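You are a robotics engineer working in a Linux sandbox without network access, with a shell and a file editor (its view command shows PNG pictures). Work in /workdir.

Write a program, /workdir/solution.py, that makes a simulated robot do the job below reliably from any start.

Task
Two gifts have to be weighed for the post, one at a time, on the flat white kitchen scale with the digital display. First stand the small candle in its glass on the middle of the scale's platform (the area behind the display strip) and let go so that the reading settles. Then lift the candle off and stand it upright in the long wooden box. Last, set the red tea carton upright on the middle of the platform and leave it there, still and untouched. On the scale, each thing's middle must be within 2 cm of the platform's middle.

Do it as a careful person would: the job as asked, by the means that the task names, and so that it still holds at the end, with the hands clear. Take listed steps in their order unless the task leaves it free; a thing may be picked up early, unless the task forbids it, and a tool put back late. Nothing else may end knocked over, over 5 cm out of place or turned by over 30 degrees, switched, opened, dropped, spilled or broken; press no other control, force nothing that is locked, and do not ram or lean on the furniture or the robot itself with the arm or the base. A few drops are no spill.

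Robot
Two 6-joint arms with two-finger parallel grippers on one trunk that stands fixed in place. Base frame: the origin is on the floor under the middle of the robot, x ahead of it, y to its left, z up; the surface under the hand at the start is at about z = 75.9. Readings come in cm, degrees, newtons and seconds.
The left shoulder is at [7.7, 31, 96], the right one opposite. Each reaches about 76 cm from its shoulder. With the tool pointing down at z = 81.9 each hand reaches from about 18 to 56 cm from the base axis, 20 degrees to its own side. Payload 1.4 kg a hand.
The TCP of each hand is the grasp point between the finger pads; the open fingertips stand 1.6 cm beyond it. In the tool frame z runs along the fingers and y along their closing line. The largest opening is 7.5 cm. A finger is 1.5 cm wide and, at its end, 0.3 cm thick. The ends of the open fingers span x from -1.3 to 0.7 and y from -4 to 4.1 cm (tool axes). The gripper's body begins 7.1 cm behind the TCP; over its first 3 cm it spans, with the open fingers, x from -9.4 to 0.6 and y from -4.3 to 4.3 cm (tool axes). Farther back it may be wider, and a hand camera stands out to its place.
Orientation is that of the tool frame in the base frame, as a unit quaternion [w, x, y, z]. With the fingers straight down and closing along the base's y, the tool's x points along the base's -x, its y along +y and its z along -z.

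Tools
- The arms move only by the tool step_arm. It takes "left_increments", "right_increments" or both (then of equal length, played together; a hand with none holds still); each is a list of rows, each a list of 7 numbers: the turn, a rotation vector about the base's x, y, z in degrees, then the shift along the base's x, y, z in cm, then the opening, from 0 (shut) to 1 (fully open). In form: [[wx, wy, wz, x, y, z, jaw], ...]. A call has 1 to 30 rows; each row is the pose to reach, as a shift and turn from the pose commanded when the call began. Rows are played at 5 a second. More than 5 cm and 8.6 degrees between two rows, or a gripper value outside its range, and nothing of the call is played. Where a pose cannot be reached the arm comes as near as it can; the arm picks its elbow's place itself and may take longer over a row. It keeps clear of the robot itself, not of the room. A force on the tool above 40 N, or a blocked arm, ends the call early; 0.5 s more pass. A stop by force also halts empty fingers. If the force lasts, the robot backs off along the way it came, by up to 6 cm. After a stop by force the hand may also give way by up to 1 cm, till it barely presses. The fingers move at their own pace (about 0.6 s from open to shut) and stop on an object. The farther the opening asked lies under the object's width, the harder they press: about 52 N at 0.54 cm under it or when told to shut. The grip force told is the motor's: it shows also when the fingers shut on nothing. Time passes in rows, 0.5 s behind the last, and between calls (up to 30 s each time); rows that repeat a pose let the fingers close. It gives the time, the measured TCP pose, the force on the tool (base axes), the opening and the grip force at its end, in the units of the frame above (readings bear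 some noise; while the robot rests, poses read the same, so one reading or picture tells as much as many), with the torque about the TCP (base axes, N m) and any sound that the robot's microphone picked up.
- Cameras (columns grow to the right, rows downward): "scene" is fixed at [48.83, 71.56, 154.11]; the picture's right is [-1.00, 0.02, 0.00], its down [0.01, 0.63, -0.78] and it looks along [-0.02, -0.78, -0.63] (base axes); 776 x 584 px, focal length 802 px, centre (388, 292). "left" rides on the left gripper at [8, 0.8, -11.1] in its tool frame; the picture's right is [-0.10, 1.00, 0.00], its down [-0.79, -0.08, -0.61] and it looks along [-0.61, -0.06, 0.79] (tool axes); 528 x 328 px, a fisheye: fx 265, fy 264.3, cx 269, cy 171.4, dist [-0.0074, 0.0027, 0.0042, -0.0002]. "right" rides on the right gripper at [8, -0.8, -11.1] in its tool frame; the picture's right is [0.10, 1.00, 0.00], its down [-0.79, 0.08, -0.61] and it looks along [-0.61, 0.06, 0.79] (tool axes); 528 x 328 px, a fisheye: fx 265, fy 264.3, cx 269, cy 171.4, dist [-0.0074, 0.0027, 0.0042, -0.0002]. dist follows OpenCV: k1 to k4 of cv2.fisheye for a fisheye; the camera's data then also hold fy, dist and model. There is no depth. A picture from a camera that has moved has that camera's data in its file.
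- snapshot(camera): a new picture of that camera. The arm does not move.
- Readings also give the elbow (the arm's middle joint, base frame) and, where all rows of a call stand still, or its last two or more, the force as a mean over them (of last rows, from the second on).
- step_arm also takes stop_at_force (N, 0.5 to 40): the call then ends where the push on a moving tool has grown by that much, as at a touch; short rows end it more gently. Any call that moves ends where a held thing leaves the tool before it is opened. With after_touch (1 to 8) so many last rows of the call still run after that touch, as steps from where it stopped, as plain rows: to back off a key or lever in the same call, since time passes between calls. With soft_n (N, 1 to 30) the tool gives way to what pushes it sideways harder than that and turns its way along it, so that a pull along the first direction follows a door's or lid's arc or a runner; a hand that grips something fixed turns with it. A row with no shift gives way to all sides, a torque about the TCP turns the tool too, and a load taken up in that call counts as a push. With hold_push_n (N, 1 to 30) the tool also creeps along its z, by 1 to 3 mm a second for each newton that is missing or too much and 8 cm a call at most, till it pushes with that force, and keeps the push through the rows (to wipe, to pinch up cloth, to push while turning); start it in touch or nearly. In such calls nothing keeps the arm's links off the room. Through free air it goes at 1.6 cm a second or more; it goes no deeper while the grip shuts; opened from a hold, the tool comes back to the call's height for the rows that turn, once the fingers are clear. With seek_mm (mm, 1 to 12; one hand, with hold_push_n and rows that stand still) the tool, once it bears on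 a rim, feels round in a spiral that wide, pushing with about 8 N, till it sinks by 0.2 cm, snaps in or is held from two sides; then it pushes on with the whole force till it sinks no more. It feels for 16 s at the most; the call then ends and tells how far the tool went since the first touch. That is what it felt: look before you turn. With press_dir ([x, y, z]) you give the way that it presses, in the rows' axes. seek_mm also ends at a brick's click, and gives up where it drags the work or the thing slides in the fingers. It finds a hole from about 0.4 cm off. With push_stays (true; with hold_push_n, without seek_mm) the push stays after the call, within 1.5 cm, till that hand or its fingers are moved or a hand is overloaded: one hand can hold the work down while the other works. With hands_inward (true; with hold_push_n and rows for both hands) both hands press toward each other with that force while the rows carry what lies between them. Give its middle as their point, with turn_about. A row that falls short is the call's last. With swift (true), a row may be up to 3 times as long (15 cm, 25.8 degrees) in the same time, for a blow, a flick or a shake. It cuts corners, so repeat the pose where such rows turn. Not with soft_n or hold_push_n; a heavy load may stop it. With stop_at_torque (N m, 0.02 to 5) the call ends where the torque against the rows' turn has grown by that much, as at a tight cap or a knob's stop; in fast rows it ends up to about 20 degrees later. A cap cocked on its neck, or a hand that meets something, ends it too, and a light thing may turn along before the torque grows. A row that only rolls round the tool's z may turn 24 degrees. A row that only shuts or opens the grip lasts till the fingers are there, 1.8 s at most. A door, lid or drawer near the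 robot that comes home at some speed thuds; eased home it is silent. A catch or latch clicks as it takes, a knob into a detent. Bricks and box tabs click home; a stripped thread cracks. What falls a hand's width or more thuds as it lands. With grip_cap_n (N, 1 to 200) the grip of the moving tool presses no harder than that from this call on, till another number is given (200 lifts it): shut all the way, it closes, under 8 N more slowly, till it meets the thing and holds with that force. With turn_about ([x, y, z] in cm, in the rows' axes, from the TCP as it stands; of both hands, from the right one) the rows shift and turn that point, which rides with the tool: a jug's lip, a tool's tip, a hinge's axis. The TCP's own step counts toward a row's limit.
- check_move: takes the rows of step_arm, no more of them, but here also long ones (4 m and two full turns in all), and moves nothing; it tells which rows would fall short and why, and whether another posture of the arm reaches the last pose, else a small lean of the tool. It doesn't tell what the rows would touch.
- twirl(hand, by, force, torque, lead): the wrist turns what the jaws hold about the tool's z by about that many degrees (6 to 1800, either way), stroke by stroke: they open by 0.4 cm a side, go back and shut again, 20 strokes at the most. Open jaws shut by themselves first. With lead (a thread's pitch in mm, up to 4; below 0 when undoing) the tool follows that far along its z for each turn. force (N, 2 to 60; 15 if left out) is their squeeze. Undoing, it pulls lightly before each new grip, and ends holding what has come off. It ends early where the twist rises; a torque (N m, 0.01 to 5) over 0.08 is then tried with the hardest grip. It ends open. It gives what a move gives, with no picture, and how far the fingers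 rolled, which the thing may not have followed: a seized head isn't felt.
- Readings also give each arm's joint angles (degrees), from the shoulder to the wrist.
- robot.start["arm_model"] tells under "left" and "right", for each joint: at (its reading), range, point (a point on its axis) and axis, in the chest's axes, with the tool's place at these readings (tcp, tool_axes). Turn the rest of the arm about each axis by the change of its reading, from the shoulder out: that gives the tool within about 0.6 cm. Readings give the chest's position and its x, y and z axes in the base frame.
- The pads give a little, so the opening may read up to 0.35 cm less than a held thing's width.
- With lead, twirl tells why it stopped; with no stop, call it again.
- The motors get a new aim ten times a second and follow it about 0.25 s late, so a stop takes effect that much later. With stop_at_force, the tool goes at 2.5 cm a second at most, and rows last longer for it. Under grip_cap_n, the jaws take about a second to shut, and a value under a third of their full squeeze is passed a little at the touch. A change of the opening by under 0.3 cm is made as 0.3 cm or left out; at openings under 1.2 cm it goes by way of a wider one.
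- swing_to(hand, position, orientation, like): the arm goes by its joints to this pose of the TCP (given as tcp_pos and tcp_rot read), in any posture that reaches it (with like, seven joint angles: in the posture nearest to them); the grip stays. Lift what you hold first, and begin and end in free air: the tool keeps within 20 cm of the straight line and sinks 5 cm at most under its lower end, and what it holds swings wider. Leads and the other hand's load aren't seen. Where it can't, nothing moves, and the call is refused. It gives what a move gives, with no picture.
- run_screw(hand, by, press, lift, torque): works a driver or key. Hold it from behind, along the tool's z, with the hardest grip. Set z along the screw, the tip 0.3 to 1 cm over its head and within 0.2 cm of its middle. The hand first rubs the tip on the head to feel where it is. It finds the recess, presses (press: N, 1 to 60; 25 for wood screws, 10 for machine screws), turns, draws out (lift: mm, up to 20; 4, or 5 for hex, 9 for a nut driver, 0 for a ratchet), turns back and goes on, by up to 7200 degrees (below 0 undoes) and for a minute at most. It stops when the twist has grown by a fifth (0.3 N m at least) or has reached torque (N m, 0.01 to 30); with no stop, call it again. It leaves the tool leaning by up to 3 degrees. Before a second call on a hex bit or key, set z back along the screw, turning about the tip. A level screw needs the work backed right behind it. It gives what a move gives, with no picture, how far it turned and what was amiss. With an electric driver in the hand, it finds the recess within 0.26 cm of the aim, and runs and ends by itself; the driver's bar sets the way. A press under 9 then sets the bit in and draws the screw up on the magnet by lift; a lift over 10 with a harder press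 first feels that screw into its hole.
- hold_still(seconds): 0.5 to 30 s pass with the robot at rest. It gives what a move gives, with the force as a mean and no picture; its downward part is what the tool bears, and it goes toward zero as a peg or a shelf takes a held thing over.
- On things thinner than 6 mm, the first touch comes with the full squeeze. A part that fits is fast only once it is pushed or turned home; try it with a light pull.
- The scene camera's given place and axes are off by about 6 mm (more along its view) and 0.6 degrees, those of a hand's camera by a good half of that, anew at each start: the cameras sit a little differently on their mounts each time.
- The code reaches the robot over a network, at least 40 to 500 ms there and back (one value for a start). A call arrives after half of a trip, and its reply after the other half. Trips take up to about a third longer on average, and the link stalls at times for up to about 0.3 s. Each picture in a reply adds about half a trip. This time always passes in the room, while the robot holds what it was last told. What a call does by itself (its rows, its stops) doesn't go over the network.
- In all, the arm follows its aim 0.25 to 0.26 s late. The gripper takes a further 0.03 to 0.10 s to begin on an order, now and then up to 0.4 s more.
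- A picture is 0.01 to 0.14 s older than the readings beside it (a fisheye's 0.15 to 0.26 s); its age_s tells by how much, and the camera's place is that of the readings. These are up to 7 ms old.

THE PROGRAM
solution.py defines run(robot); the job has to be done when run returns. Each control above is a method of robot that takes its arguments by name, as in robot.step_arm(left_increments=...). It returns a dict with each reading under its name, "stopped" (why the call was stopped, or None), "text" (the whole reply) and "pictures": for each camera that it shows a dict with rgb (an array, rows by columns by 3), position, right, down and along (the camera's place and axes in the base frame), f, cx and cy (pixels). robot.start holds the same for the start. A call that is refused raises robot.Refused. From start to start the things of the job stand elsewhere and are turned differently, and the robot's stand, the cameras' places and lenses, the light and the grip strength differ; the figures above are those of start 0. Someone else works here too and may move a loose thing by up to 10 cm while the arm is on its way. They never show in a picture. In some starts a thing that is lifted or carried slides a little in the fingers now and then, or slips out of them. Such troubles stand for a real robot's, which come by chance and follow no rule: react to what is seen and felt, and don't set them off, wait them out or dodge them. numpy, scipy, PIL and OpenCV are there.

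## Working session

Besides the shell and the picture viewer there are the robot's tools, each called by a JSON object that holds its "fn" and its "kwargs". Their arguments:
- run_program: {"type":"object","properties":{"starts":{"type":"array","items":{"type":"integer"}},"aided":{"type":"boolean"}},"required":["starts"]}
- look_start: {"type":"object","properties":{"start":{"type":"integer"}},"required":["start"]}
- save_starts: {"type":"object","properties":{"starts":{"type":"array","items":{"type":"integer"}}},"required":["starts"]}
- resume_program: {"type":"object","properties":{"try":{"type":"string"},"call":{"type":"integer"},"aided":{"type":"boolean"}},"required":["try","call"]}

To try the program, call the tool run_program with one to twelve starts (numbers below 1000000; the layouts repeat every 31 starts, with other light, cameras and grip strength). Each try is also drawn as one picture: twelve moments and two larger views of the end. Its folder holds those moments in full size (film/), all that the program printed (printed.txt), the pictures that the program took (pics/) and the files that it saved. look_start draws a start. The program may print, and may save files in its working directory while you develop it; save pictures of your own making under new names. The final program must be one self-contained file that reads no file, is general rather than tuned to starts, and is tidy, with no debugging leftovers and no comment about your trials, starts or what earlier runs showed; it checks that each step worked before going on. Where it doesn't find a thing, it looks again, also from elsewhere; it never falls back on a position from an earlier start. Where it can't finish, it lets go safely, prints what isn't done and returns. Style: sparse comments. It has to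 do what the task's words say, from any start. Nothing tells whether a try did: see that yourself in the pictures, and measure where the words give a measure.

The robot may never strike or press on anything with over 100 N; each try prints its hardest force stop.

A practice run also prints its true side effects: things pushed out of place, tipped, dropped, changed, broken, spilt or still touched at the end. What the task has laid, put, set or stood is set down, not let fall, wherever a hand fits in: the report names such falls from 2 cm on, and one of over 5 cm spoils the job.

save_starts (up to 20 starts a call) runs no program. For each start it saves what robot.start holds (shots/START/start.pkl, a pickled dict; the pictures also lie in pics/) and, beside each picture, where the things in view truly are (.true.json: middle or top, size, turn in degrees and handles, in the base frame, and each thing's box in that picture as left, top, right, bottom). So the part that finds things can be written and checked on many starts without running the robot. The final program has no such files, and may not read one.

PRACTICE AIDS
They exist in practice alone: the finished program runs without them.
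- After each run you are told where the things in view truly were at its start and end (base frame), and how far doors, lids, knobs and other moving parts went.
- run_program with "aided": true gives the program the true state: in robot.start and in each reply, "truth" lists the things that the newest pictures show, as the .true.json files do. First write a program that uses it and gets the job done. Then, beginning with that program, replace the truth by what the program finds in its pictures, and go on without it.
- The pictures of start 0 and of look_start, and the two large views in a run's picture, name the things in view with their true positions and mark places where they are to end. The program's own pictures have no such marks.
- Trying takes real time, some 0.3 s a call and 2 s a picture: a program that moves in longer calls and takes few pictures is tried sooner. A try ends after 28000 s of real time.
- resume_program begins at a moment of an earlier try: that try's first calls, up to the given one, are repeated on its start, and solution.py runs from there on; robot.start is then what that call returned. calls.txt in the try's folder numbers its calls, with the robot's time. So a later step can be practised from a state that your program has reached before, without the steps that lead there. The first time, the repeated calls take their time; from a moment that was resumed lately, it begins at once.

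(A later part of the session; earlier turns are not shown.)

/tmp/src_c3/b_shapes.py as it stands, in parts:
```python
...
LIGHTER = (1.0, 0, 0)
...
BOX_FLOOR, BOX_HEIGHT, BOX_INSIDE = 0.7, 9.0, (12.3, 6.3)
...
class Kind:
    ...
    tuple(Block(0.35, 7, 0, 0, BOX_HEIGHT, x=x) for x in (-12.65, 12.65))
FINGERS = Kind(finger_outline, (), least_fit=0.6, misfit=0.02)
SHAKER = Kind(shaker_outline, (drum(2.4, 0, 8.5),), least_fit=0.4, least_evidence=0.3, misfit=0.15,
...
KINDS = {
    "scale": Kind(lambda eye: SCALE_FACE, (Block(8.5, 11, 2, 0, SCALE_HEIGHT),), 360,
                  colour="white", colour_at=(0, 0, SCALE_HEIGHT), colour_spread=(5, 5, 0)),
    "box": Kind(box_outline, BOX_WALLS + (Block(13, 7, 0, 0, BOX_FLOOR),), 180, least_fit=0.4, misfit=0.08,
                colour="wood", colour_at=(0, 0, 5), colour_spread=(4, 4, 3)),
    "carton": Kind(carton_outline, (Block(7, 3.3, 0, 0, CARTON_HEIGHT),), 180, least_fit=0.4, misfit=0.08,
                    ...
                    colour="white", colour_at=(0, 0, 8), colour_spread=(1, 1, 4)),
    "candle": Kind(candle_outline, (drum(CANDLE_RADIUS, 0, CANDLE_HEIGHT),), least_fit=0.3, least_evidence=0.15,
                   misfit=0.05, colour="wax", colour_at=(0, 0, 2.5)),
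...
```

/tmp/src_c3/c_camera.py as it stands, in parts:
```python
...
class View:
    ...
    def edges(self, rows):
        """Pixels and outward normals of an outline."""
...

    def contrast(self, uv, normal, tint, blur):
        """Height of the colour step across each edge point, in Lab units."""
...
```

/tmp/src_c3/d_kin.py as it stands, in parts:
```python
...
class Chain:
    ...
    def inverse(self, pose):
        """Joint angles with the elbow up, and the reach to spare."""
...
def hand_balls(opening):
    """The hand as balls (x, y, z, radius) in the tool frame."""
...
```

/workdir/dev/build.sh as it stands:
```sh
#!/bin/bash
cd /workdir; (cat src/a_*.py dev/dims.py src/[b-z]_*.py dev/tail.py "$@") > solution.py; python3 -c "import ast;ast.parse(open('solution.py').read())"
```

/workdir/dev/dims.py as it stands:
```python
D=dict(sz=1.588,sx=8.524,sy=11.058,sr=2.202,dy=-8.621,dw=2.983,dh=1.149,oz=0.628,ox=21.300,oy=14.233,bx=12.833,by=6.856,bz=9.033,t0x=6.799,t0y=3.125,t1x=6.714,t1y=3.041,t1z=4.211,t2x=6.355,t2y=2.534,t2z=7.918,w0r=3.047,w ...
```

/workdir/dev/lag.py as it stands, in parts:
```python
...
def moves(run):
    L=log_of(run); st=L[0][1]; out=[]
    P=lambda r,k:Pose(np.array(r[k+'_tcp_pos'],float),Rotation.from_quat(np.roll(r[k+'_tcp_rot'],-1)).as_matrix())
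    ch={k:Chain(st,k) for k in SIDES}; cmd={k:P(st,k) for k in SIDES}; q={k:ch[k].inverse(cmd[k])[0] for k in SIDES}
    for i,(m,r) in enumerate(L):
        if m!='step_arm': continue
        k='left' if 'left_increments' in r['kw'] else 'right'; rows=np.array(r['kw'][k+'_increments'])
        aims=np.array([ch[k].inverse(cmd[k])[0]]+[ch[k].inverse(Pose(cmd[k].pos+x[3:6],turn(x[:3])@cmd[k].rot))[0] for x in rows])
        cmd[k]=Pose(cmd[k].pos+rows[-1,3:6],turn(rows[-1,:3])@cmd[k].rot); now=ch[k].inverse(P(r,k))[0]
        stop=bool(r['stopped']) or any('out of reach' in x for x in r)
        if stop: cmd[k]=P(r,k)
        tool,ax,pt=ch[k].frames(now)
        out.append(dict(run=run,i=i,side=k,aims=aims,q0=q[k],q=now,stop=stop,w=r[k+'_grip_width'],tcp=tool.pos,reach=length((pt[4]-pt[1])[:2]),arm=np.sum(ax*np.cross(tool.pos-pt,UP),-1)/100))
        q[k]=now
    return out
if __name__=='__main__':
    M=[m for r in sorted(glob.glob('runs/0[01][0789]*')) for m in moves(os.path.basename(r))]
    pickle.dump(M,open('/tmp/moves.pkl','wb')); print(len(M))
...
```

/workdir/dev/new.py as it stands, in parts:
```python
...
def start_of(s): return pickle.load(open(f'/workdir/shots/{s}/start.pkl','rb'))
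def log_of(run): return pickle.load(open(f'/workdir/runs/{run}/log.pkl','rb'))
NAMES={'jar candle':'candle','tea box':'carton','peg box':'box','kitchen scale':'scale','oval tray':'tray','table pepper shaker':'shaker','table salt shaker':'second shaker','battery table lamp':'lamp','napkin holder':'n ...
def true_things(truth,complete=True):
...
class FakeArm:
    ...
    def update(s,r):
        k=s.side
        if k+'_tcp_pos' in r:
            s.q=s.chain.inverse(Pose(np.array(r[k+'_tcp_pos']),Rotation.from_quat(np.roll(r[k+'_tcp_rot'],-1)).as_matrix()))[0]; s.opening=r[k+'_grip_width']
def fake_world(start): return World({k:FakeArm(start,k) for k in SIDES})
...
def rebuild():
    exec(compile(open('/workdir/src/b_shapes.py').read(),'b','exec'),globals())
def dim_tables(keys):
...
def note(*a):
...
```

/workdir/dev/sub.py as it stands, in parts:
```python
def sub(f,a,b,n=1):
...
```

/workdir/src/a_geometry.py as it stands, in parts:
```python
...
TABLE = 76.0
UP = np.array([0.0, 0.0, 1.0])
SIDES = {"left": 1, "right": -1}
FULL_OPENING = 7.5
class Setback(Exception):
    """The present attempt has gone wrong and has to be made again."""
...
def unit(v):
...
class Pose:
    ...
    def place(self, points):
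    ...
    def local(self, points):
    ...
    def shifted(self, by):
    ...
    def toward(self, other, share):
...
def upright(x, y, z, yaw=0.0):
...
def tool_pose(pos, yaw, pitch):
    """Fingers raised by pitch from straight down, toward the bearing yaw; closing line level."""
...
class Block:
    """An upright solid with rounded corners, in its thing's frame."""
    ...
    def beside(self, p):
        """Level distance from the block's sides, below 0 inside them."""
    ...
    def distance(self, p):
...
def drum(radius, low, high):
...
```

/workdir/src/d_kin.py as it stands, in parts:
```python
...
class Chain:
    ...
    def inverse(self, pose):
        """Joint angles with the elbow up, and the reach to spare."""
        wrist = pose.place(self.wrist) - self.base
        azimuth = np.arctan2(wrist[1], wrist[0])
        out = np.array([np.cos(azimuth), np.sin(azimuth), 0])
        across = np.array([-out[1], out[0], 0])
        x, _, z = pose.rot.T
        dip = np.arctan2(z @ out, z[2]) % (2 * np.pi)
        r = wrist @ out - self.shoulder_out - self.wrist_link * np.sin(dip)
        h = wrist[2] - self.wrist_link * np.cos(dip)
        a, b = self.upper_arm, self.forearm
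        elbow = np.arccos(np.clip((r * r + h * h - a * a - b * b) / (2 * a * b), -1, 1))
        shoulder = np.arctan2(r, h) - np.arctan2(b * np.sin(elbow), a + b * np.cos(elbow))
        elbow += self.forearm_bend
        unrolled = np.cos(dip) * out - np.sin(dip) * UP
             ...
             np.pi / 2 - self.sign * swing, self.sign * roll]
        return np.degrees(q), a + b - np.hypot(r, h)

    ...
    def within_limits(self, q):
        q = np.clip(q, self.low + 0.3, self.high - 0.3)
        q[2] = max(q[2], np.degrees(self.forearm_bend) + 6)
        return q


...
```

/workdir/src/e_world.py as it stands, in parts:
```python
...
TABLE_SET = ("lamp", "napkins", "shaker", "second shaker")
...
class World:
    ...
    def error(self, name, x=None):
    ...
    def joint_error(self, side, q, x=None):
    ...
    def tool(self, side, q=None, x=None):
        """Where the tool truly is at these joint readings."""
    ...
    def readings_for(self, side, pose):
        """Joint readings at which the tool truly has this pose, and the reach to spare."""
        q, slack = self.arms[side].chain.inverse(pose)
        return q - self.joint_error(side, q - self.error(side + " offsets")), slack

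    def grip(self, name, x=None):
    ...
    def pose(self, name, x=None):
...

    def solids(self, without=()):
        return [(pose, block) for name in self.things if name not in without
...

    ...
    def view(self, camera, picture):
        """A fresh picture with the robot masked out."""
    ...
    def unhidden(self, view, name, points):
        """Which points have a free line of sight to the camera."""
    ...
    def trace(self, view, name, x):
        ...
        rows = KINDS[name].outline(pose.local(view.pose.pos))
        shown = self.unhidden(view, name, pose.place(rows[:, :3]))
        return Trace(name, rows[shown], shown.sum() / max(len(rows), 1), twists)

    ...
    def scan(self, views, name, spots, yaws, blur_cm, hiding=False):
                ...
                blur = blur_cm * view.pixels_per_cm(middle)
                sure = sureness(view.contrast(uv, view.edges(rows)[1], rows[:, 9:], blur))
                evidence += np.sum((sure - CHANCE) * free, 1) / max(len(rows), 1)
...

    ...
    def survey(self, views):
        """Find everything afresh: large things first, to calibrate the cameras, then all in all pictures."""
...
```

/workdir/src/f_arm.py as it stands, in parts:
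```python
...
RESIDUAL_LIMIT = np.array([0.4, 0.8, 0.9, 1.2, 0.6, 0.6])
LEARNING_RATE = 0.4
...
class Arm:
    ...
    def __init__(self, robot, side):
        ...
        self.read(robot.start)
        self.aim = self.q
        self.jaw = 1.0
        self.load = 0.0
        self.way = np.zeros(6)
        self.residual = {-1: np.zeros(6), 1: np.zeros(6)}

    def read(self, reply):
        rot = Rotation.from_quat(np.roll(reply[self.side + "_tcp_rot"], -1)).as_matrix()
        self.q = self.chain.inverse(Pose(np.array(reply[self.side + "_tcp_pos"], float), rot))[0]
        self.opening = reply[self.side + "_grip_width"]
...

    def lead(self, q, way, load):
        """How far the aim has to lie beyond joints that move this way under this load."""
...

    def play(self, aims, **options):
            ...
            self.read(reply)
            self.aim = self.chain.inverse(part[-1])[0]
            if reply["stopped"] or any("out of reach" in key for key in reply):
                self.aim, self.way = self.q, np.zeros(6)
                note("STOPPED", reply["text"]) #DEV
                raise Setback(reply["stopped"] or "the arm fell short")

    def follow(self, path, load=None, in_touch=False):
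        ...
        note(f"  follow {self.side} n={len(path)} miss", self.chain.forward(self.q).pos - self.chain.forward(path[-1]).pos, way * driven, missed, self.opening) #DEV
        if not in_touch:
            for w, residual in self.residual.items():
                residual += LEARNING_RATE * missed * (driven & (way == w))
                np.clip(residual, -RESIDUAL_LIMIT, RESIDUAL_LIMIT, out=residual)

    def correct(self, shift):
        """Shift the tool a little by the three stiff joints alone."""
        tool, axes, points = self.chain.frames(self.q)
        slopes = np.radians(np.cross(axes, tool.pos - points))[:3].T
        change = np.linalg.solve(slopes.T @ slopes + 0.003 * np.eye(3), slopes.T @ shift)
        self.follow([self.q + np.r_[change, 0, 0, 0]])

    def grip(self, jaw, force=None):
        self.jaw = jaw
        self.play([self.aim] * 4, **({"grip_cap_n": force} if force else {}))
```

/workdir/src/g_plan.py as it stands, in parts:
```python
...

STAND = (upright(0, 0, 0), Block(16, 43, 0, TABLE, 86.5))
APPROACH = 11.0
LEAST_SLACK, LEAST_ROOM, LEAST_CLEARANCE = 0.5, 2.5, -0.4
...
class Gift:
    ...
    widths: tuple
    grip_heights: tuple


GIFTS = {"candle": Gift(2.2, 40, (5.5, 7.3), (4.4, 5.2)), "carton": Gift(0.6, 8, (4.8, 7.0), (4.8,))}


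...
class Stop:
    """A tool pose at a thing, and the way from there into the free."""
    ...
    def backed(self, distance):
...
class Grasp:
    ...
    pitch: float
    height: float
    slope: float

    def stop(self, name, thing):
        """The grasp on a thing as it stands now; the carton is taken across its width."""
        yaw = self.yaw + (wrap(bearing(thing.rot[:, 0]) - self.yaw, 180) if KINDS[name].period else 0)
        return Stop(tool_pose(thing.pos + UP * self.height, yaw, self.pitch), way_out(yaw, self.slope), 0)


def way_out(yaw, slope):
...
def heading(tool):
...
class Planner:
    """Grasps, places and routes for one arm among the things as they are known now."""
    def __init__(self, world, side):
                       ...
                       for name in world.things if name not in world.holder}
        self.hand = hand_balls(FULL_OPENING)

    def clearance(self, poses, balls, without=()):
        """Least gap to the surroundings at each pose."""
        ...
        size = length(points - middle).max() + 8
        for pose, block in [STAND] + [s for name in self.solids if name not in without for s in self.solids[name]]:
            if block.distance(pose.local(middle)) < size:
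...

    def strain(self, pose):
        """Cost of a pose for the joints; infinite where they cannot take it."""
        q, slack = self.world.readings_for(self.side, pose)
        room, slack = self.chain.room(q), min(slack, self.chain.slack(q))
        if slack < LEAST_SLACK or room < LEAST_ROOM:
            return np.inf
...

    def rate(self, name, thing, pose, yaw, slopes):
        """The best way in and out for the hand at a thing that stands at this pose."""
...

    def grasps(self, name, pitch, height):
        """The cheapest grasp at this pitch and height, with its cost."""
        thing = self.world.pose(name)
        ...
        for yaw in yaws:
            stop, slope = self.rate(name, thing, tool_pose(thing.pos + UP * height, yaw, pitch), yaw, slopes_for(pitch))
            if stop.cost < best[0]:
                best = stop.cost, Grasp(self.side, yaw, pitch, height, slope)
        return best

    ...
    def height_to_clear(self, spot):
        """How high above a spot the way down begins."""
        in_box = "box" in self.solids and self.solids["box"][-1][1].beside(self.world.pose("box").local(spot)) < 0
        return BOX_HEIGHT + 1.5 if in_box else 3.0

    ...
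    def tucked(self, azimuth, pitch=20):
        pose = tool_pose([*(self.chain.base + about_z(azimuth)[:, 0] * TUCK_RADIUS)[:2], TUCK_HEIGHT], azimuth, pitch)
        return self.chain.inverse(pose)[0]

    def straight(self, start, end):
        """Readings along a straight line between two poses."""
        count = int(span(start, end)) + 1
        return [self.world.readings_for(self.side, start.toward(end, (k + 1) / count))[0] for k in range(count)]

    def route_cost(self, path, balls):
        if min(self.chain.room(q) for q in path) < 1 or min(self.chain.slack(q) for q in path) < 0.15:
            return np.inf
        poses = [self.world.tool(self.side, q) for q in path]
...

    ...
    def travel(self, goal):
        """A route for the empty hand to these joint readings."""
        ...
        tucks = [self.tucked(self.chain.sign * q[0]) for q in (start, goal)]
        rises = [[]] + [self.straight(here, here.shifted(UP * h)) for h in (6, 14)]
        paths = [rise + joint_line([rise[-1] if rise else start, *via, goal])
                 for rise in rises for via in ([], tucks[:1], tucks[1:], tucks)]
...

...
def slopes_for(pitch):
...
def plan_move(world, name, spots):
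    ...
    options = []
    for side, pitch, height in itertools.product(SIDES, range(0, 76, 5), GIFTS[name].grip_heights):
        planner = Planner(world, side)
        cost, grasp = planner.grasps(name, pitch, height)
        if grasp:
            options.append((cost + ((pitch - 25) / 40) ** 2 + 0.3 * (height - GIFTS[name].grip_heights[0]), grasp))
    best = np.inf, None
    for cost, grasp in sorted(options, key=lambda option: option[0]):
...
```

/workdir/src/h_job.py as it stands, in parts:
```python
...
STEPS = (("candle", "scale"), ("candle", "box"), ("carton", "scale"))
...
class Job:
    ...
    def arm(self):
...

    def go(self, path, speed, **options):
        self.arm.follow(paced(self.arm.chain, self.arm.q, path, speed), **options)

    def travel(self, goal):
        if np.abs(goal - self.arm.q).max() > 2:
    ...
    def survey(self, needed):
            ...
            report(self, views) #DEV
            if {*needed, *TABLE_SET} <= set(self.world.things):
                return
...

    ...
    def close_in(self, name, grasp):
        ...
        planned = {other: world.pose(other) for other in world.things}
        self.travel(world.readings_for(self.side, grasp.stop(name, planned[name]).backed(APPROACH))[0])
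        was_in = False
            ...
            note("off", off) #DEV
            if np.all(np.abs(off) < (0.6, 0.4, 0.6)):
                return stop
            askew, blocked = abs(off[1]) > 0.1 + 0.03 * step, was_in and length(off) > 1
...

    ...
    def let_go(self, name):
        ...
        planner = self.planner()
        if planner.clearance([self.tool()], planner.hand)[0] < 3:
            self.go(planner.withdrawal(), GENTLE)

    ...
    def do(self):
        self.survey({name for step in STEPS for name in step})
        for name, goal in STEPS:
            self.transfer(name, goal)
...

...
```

```bash
cd /workdir && cat > /tmp/e5.py <<'E'
exec(open('/workdir/dev/sub.py').read())
# --- perception
sub('b_shapes.py','least_fit=0.3, least_evidence=0.15,','least_fit=0.3, least_evidence=0.25,')
sub('e_world.py','''    def solids(self, without=()):''','''    def tints(self, name, rows, feet):
        """The outline's colour steps for a thing at these places: in the box, wax is lighter than the wood."""
        if name == "candle" and "box" in self.things:
            inside = BOX_HULL.distance(self.pose("box").local(feet)) < 0
            return np.where(inside[..., None, None], LIGHTER, rows[:, 9:])
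        return rows[:, 9:]

    def solids(self, without=()):''')
sub('e_world.py','''        shown = self.unhidden(view, name, pose.place(rows[:, :3]))
''','''        rows[:, 9:] = self.tints(name, rows, pose.pos)
        shown = self.unhidden(view, name, pose.place(rows[:, :3]))
''')
sub('e_world.py','view.contrast(uv, view.edges(rows)[1], rows[:, 9:], blur))','view.contrast(uv, view.edges(rows)[1], self.tints(name, rows, feet), blur))')
sub('b_shapes.py','FINGERS = Kind(','BOX_HULL = Block(13, 7, 0, 0, BOX_HEIGHT)\nFINGERS = Kind(')
sub('g_plan.py','''        in_box = "box" in self.solids and self.solids["box"][-1][1].beside(self.world.pose("box").local(spot)) < 0
''','''        in_box = "box" in self.solids and BOX_HULL.beside(self.world.pose("box").local(spot)) < 0
''')
# --- arm
sub('d_kin.py','''        q = np.clip(q, self.low + 0.3, self.high - 0.3)
        q[2] = max(q[2], np.degrees(self.forearm_bend) + 6)
        return q
''','''        """The nearest joint angles in range, with the elbow short of straight."""
        too_straight = max(np.degrees(self.forearm_bend) + 6 - q[2], 0)
        return np.clip(q + too_straight * np.array([0, -0.5, 1, -0.5, 0, 0]), self.low + 0.3, self.high - 0.3)

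    def can_follow(self, path):
        return all(self.room(q) > 1 and self.slack(q) > 0.15 for q in path)
''')
sub('g_plan.py','''        if min(self.chain.room(q) for q in path) < 1 or min(self.chain.slack(q) for q in path) < 0.15:
''','''        if not self.chain.can_follow(path):
''')
sub('e_world.py','''        q, slack = self.arms[side].chain.inverse(pose)
        return q - self.joint_error(side, q - self.error(side + " offsets")), slack
''','''        chain = self.arms[side].chain
        q = chain.inverse(pose)
        return q - self.joint_error(side, q - self.error(side + " offsets")) if chain.slack(q) > 0.15 else q
''')
sub('e_world.py','"""Joint readings at which the tool truly has this pose, and the reach to spare."""','"""Joint readings at which the tool truly has this pose; beyond reach, those of the straight arm."""')
sub('d_kin.py','"""Joint angles with the elbow up, and the reach to spare."""','"""Joint angles with the elbow up."""')
sub('d_kin.py','return np.degrees(q), a + b - np.hypot(r, h)','return np.degrees(q)')
sub('g_plan.py','''        q, slack = self.world.readings_for(self.side, pose)
        room, slack = self.chain.room(q), min(slack, self.chain.slack(q))
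''','''        q = self.world.readings_for(self.side, pose)
        room, slack = self.chain.room(q), min(self.chain.slack(q), self.chain.slack(self.chain.inverse(pose)))
''')
sub('g_plan.py','return self.chain.inverse(pose)[0]','return self.chain.inverse(pose)')
sub('g_plan.py','start.toward(end, (k + 1) / count))[0] for','start.toward(end, (k + 1) / count)) for')
sub('h_job.py','.backed(APPROACH))[0])','.backed(APPROACH)))')
sub('f_arm.py','float), rot))[0]','float), rot))')
sub('f_arm.py','self.chain.inverse(part[-1])[0]','self.chain.inverse(part[-1])')
sub('h_job.py','''    def go(self, path, speed, **options):
''','''    def go(self, path, speed, **options):
        if not self.arm.chain.can_follow(path[-1:]):
            raise Setback("the place is out of reach")
''')
sub('f_arm.py','''        self.aim = self.q
        self.jaw = 1.0
        self.load = 0.0
        self.way = np.zeros(6)
''','''        self.lose_aim()
        self.jaw = 1.0
        self.load = 0.0
''')
sub('f_arm.py','''    def lead(self''','''    def lose_aim(self):
        """At the start and after a stop, the commanded pose is known only to lie near the measured one."""
        self.aim, self.way = self.q, np.zeros(6)
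        self.aim_doubts = [0.75, 0.45, 0.3]

    def lead(self''')
sub('f_arm.py','''                self.aim, self.way = self.q, np.zeros(6)
                note(''','''                self.lose_aim()
                note(''')
sub('f_arm.py','''        if not in_touch:
            for w, residual in self.residual.items():
                residual += LEARNING_RATE * missed * (driven & (way == w))
                np.clip(residual, -RESIDUAL_LIMIT, RESIDUAL_LIMIT, out=residual)
''','''        if not in_touch:
            self.learn(missed * driven)

    def learn(self, missed):
        """Put a miss down to the aim while that is in doubt, and else to friction."""
        doubt = self.aim_doubts.pop(0) if self.aim_doubts else 0
        self.aim = self.aim - doubt * missed
        for way, residual in self.residual.items():
            residual += LEARNING_RATE * (1 - doubt) * missed * (self.way == way)
            np.clip(residual, -RESIDUAL_LIMIT, RESIDUAL_LIMIT, out=residual)
''')
# --- planner
sub('g_plan.py','STAND = (upright(0, 0, 0), Block(16, 43, 0, TABLE, 86.5))\n','STAND = Block(16, 43, 0, TABLE, 86.5)\nARM_FOOT = drum(4, -10, 4)\n')
sub('g_plan.py','''        self.hand = hand_balls(FULL_OPENING)
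''','''        self.solids["robot"] = [(upright(0, 0, 0), STAND), (upright(*self.chain.base), ARM_FOOT)]
        self.hand = hand_balls(FULL_OPENING)
''')
sub('g_plan.py','in [STAND] + [s for name','in [s for name')
sub('g_plan.py','''        rises = [[]] + [self.straight(here, here.shifted(UP * h)) for h in (6, 14)]
''','''        outward = unit((here.pos - self.chain.base) * (1, 1, 0))
        rises = [[]] + [self.straight(here, here.shifted(by)) for by in (6 * UP, 14 * UP, 9 * outward + 5 * UP)]
''')
sub('h_job.py','planner.clearance([self.tool()], planner.hand)[0] < 3','planner.clearance([self.tool()], planner.hand, without=["robot"])[0] < 3')
sub('g_plan.py','''    grip_heights: tuple


GIFTS = {"candle": Gift(2.2, 40, (5.5, 7.3), (4.4, 5.2)), "carton": Gift(0.6, 8, (4.8, 7.0), (4.8,))}
''','''    holds: tuple  # where the TCP may be, best first: (height, distance short of the middle)


GIFTS = {"candle": Gift(2.2, 40, (5.5, 7.3), ((4.4, 0), (5.2, 0), (5.2, 0.6))),
         "carton": Gift(0.6, 8, (4.8, 7.0), ((4.8, 0),))}
''')
sub('g_plan.py','''    height: float
    slope: float
''','''    hold: tuple
    slope: float = 90
''')
sub('g_plan.py','''        return Stop(tool_pose(thing.pos + UP * self.height, yaw, self.pitch), way_out(yaw, self.slope), 0)
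''','''        height, short = self.hold
        tcp = thing.pos + height * UP + short * way_out(yaw, 0)
        return Stop(tool_pose(tcp, yaw, self.pitch), way_out(yaw, self.slope), 0)
''')
sub('g_plan.py','''    def grasps(self, name, pitch, height):
        """The cheapest grasp at this pitch and height, with its cost."""''','''    def grasps(self, name, pitch, hold):
        """The cheapest grasp with this pitch and hold, and its cost."""''')
sub('g_plan.py','''            stop, slope = self.rate(name, thing, tool_pose(thing.pos + UP * height, yaw, pitch), yaw, slopes_for(pitch))
            if stop.cost < best[0]:
                best = stop.cost, Grasp(self.side, yaw, pitch, height, slope)
''','''            grasp = Grasp(self.side, yaw, pitch, hold)
            stop, grasp.slope = self.rate(name, thing, grasp.stop(name, thing).pose, yaw, slopes_for(pitch))
            if stop.cost < best[0]:
                best = stop.cost, grasp
''')
sub('g_plan.py','''    for side, pitch, height in itertools.product(SIDES, range(0, 76, 5), GIFTS[name].grip_heights):
        planner = Planner(world, side)
        cost, grasp = planner.grasps(name, pitch, height)
        if grasp:
            options.append((cost + ((pitch - 25) / 40) ** 2 + 0.3 * (height - GIFTS[name].grip_heights[0]), grasp))
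''','''    for side, pitch, (rank, hold) in itertools.product(SIDES, range(0, 76, 5), enumerate(GIFTS[name].holds)):
        cost, grasp = Planner(world, side).grasps(name, pitch, hold)
        if grasp:
            options.append((cost + ((pitch - 25) / 40) ** 2 + 0.25 * rank ** 2, grasp))
''')
sub('h_job.py','''            if np.all(np.abs(off) < (0.6, 0.4, 0.6)):
''','''            short = (self.tool().pos - world.pose(name).pos) @ way_out(heading(stop.pose), 0)
            if np.all(np.abs(off) < (0.6, 0.4, 0.6)) and short < 0.9:
''')
# --- first survey inside the retry loop
sub('h_job.py','''        self.survey({name for step in STEPS for name in step})
''','')
sub('h_job.py','if {*needed, *TABLE_SET} <= set(self.world.things):','if len(self.world.things) == len(KINDS):')
E
python3 /tmp/e5.py; grep -n "inverse(.*)\[[01]\]" src/*.py; sed -i 's/\.as_matrix()))\[0\]; s\.opening/.as_matrix())); s.opening/' dev/new.py; sed -i 's/\(inverse([^;]*\))\[0\]/\1)/g' /tmp/p2.py; sed -i 's/inverse(cmd\[k\])\[0\]/inverse(cmd[k])/g; s/@cmd\[k\].rot))\[0\]/@cmd[k].rot))/; s/inverse(P(r,k))\[0\]/inverse(P(r,k))/' dev/lag.py;  sed -i 's/g.side,g.pitch,/g.side,g.pitch,g.hold,"sl %.1f"%arm.chain.slack(arm.chain.inverse(stop.pose)),/' /tmp/p2.py; python3 /tmp/p2.py 0 7 22 28 5 | cut -c1-120; cat > /tmp/q.py <<'E'
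exec(open('/workdir/dev/new.py').read())
for s in (28,0,10):
  w=fake_world(start_of(s))
  for side in SIDES:
    P=Planner(w,side); path=P.travel(P.tucked(55*SIDES[side])); poses=[w.tool(side,q) for q in path]
    print(np.array([p.pos for p in poses[::8]]).round().tolist(),P.clearance(poses[::4],P.hand))
E
python3 /tmp/q.py
```

```text
0 candle scale left 65 (5.2, 0.6) sl 1.8 1.1s gap 1.9 h 3 3 4 4 4 4 4 4 4 4 4 4 4 4 4 4 5
0 candle box right 20 (5.2, 0) sl 2.8 1.1s gap 1.9 h 4 4 4 4 4 4 4 5 7 8 10 11 11 11 11 11 11 11 11 11
0 carton scale right 40 (4.8, 0) sl 1.7 0.7s gap 2.3 h 2 2 2 3 4 4 4 4 4 4 4 4 5
7 candle scale left 60 (5.2, 0) sl 1.9 2.0s gap 1.9 h 3 4 4 4 4 4 4 4 4 4 5 5 5 5 5 5 5 5 5 5 5 5 5 5 5 5 5 5
7 candle box right 25 (4.4, 0) sl 5.7 0.8s gap 2.0 h 4 4 4 4 4 4 4 6 7 9 10 11 11 11 11 11 11 11 11
7 carton scale right 35 (4.8, 0) sl 3.5 1.0s gap 2.3 h 2 2 2 4 4 4 4 4 4 4 4 4 5
22 candle scale left 65 (5.2, 0.6) sl 1.7 1.8s gap 1.7 h 3 3 4 4 4 4 4 4 4 4 4 4 4 4 4 4 4 4 4 4 4 4 4 5
22 candle box right 25 (4.4, 0) sl 4.9 1.0s gap 1.8 h 4 4 4 4 4 4 4 6 7 9 10 11 11 11 11 11 11 11 11
22 carton scale right 40 (4.8, 0) sl 1.7 0.9s gap 2.3 h 2 2 2 3 4 4 4 4 4 4 4 4 5
28 candle scale left 60 (5.2, 0) sl 2.0 1.3s gap 2.1 h 3 4 4 4 4 4 5 5 5 5 5 5 5 5 5 5 5
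28 candle box left 35 (5.2, 0) sl 7.2 1.3s gap 2.1 h 4 4 4 4 4 4 4 5 6 8 10 11 11 11 11 11 11 11 10 10 10 11 11
28 carton scale right 30 (4.8, 0) sl 1.8 0.8s gap 2.4 h 2 2 2 3 4 4 4 4 4 4 4 4 5
5 candle scale right 50 (4.4, 0) sl 2.0 1.1s gap 2.1 h 3 3 3 3 3 4 4 4 4 4 4 4 4 4 5
5 candle box left 50 (5.2, 0) sl 10.6 1.0s gap 2.0 h 4 4 4 4 4 4 6 7 9 11 12 12 12 12 12 11 11 11
5 carton scale left 30 (4.8, 0) sl 8.0 0.9s gap 2.4 h 2 2 2 3 4 4 4 4 4 4 4 4 5
  routes [134.74 135.85 134.77 135.88 211.99 203.9  212.02 203.93 169.57 170.35 169.6  170.38  21.26  22.22  21.29  22.25]
[[25.0, 31.0, 88.0], [32.0, 31.0, 92.0], [33.0, 36.0, 94.0], [31.0, 41.0, 96.0], [29.0, 46.0, 99.0], [25.0, 50.0, 101.0]] [ 0.32  3.35  6.5   8.21  8.41  8.59  8.94  9.51 10.28 11.21 12.27 13.42]
  routes [120.56 121.67 120.59 121.7  194.83 184.71 194.86 184.74 157.39 158.17 157.42 158.2   18.61  19.57  18.64  19.6 ]
[[25.0, -31.0, 88.0], [32.0, -32.0, 92.0], [33.0, -36.0, 94.0], [31.0, -41.0, 96.0], [29.0, -46.0, 99.0], [25.0, -50.0, 101.0]] [ 0.48  3.52  6.68  8.38  8.56  8.73  9.05  9.59 10.33 11.24 12.28 13.42]
  routes [0.6  1.11 0.63 1.14  inf  inf  inf  inf  inf  inf  inf  inf  inf  inf  inf  inf]
[[27.0, 45.0, 101.0], [25.0, 48.0, 102.0], [22.0, 51.0, 103.0]] [23.55 23.7  23.95 24.32 24.81]
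  routes [1.68 2.25 1.71 2.28  inf  inf  inf  inf  inf  inf  inf  inf  inf  inf  inf  inf]
[[30.0, -16.0, 97.0], [33.0, -21.0, 98.0], [34.0, -27.0, 99.0], [33.0, -33.0, 100.0], [32.0, -39.0, 100.0], [29.0, -44.0, 101.0], [26.0, -49.0, 102.0]] [16.05 16.77 16.43 16.1  15.8  15.52 15.26 15.02 14.8  14.61 14.44 14.3  14.18 14.08]
  routes [1.92 2.73 1.95 2.76  inf  inf  inf  inf  inf  inf  inf  inf  inf  inf  inf  inf]
[[26.0, 11.0, 101.0], [29.0, 16.0, 101.0], [32.0, 21.0, 102.0], [33.0, 27.0, 102.0], [33.0, 33.0, 102.0], [32.0, 39.0, 102.0], [29.0, 44.0, 103.0], [25.0, 49.0, 103.0]] [15.95 16.99 17.97 18.73 18.21 17.71 17.22 16.76 16.33 15.92 15.54 15.19 14.88 14.6  14.36 14.15]
  routes [0.66 1.14 0.69 1.17  inf  inf  inf  inf  inf  inf  inf  inf  inf  inf  inf  inf]
[[26.0, -46.0, 98.0], [25.0, -49.0, 100.0], [23.0, -51.0, 102.0]] [13.97 14.48 14.86 14.37 14.08 14.01]
```

```bash
cd /workdir && dev/build.sh && cat > /tmp/q.py <<'E'
exec(open('/workdir/dev/new.py').read())
for run in sorted(glob.glob('runs/0[01][0789]*')):
    run=os.path.basename(run); L=log_of(run); g=None
    for i,(k,r) in enumerate(L):
        if k!='step_arm': continue
        s='left' if 'left_increments' in r['kw'] else 'right'
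        if 'grip_cap_n' in r['kw']: g=r; w=r[s+'_grip_width']
        elif g and r['kw'][s+'_increments'][-1][-1]==0 and (r['stopped'] or abs(r[s+'_grip_width']-w)>.3):
            w=r[s+'_grip_width']
            T=[t for kk,rr in L[i:i+8] for t in rr.get('truth',[]) if t['name']==('jar candle' if g['kw']['grip_cap_n']==40 else 'tea box') and 'centre' in t][:1]
            print(run,i,g['kw']['grip_cap_n'],'dt %.1f'%(r['time_s']-g['time_s']),np.subtract(r[s+'_tcp_pos'],g[s+'_tcp_pos']),w,(r['stopped'] or '')[:70],[(t['centre'],t['tilt']) for t in T])
E
python3 /tmp/q.py
```

```text
007_start1 81 8 dt 5.6 [4.17 3.47 5.72] 4.36 stopped in row 6 (left hand): the held thing left the tool; the comman [([40.4, -9.2, 79.9], 0)]
008_start11 77 8 dt 5.7 [-4.43  5.2   5.92] 4.37 stopped in row 7 (right hand): the held thing left the tool; the comma [([64.9, -22.2, 79.9], 0)]
008_start15 77 8 dt 2.2 [-0.98 -0.4   2.8 ] 5.92 stopped in row 6 (right hand): the held thing left the tool; the comma [([65.3, -22.9, 80.0], 0)]
008_start3 53 40 dt 5.7 [-2.8  -1.7   8.01] 0.31 stopped in row 4 (right hand): the held thing left the tool; the comma [([51.2, -3.5, 81.1], 0)]
008_start3 69 40 dt 6.3 [-2.92  1.4  11.08] 0.59 stopped in row 7 (right hand): the held thing left the tool; the comma [([51.4, -4.1, 81.1], 0)]
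008_start5 84 8 dt 2.4 [-0.29  0.54  2.41] 6.02 stopped in row 7 (left hand): the held thing left the tool; the comman [([31.6, -13.6, 79.9], 0)]
008_start7 76 8 dt 2.0 [-0.18 -0.28  3.04] 6.02 stopped in row 6 (right hand): the held thing left the tool; the comma [([62.4, -19.4, 79.9], 0)]
009_start17 50 40 dt 6.6 [ 4.33  9.15 11.66] 2.7 stopped in row 11 (left hand): the held thing left the tool; the comma [([65.1, 12.4, 79.4], 89)]
009_start19 26 40 dt 6.9 [-7.12 -2.91  6.74] 1.51 stopped in row 7 (left hand): the held thing left the tool; the comman [([67.1, 7.6, 80.1], 0)]
009_start19 93 8 dt 6.4 [-4.03  4.35  5.6 ] 3.54 stopped in row 6 (right hand): the held thing left the tool; the comma [([65.5, -23.2, 79.9], 0)]
009_start19 110 8 dt 6.3 [-2.26  2.2   6.62] 3.74 stopped in row 5 (right hand): the held thing left the tool; the comma [([65.0, -23.4, 79.9], 0)]
009_start7 81 8 dt 13.6 [-10.57  15.45   5.08] 5.89 stopped in row 6 (right hand): the held thing left the tool; the comma [([52.1, -4.1, 81.7], 0)]
010_start22 150 40 dt 2.7 [ 0.39 -0.47  5.9 ] 1.81 stopped in row 6 (left hand): the held thing left the tool; the comman [([73.3, 8.2, 80.1], 0)]
```

```bash
cd /workdir; ls; ls runs | tail -15; wc -l src/*.py dev/*.py solution.py; cat dev/build.sh; cat dev/s.sh
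```

```text
dev
mont.py
pics
runs
shots
solution.py
src
start0
009_start20
009_start21
009_start7
010_start17
010_start19
010_start22
010_start23
010_start24
010_start25
010_start26
010_start27
010_start28
010_start29
010_start30
010_start7
   141 src/a_geometry.py
   192 src/b_shapes.py
    99 src/c_camera.py
   114 src/d_kin.py
   405 src/e_world.py
   100 src/f_arm.py
   286 src/g_plan.py
   298 src/h_job.py
    26 dev/base.py
    26 dev/cam.py
     1 dev/dims.py
    21 dev/e1.py
    20 dev/e2.py
    39 dev/e3.py
    24 dev/ev.py
    96 dev/fit0.py
    54 dev/kin.py
    27 dev/lag.py
    45 dev/lib.py
    14 dev/margins.py
    94 dev/new.py
    19 dev/replay.py
     2 dev/sub.py
    42 dev/tail.py
     5 dev/tr.py
  1678 solution.py
  3868 total
#!/bin/bash
cd /workdir; (cat src/a_*.py dev/dims.py src/[b-z]_*.py dev/tail.py "$@") > solution.py; python3 -c "import ast;ast.parse(open('solution.py').read())"
#!/bin/bash
# short digest of a try
grep -vE "routes|follow|^\S+ \S+ +view|find |     (scale|box|carton|candle) |^(left|right|chest)" /workdir/runs/$1/dev.txt | cut -c1-200
```

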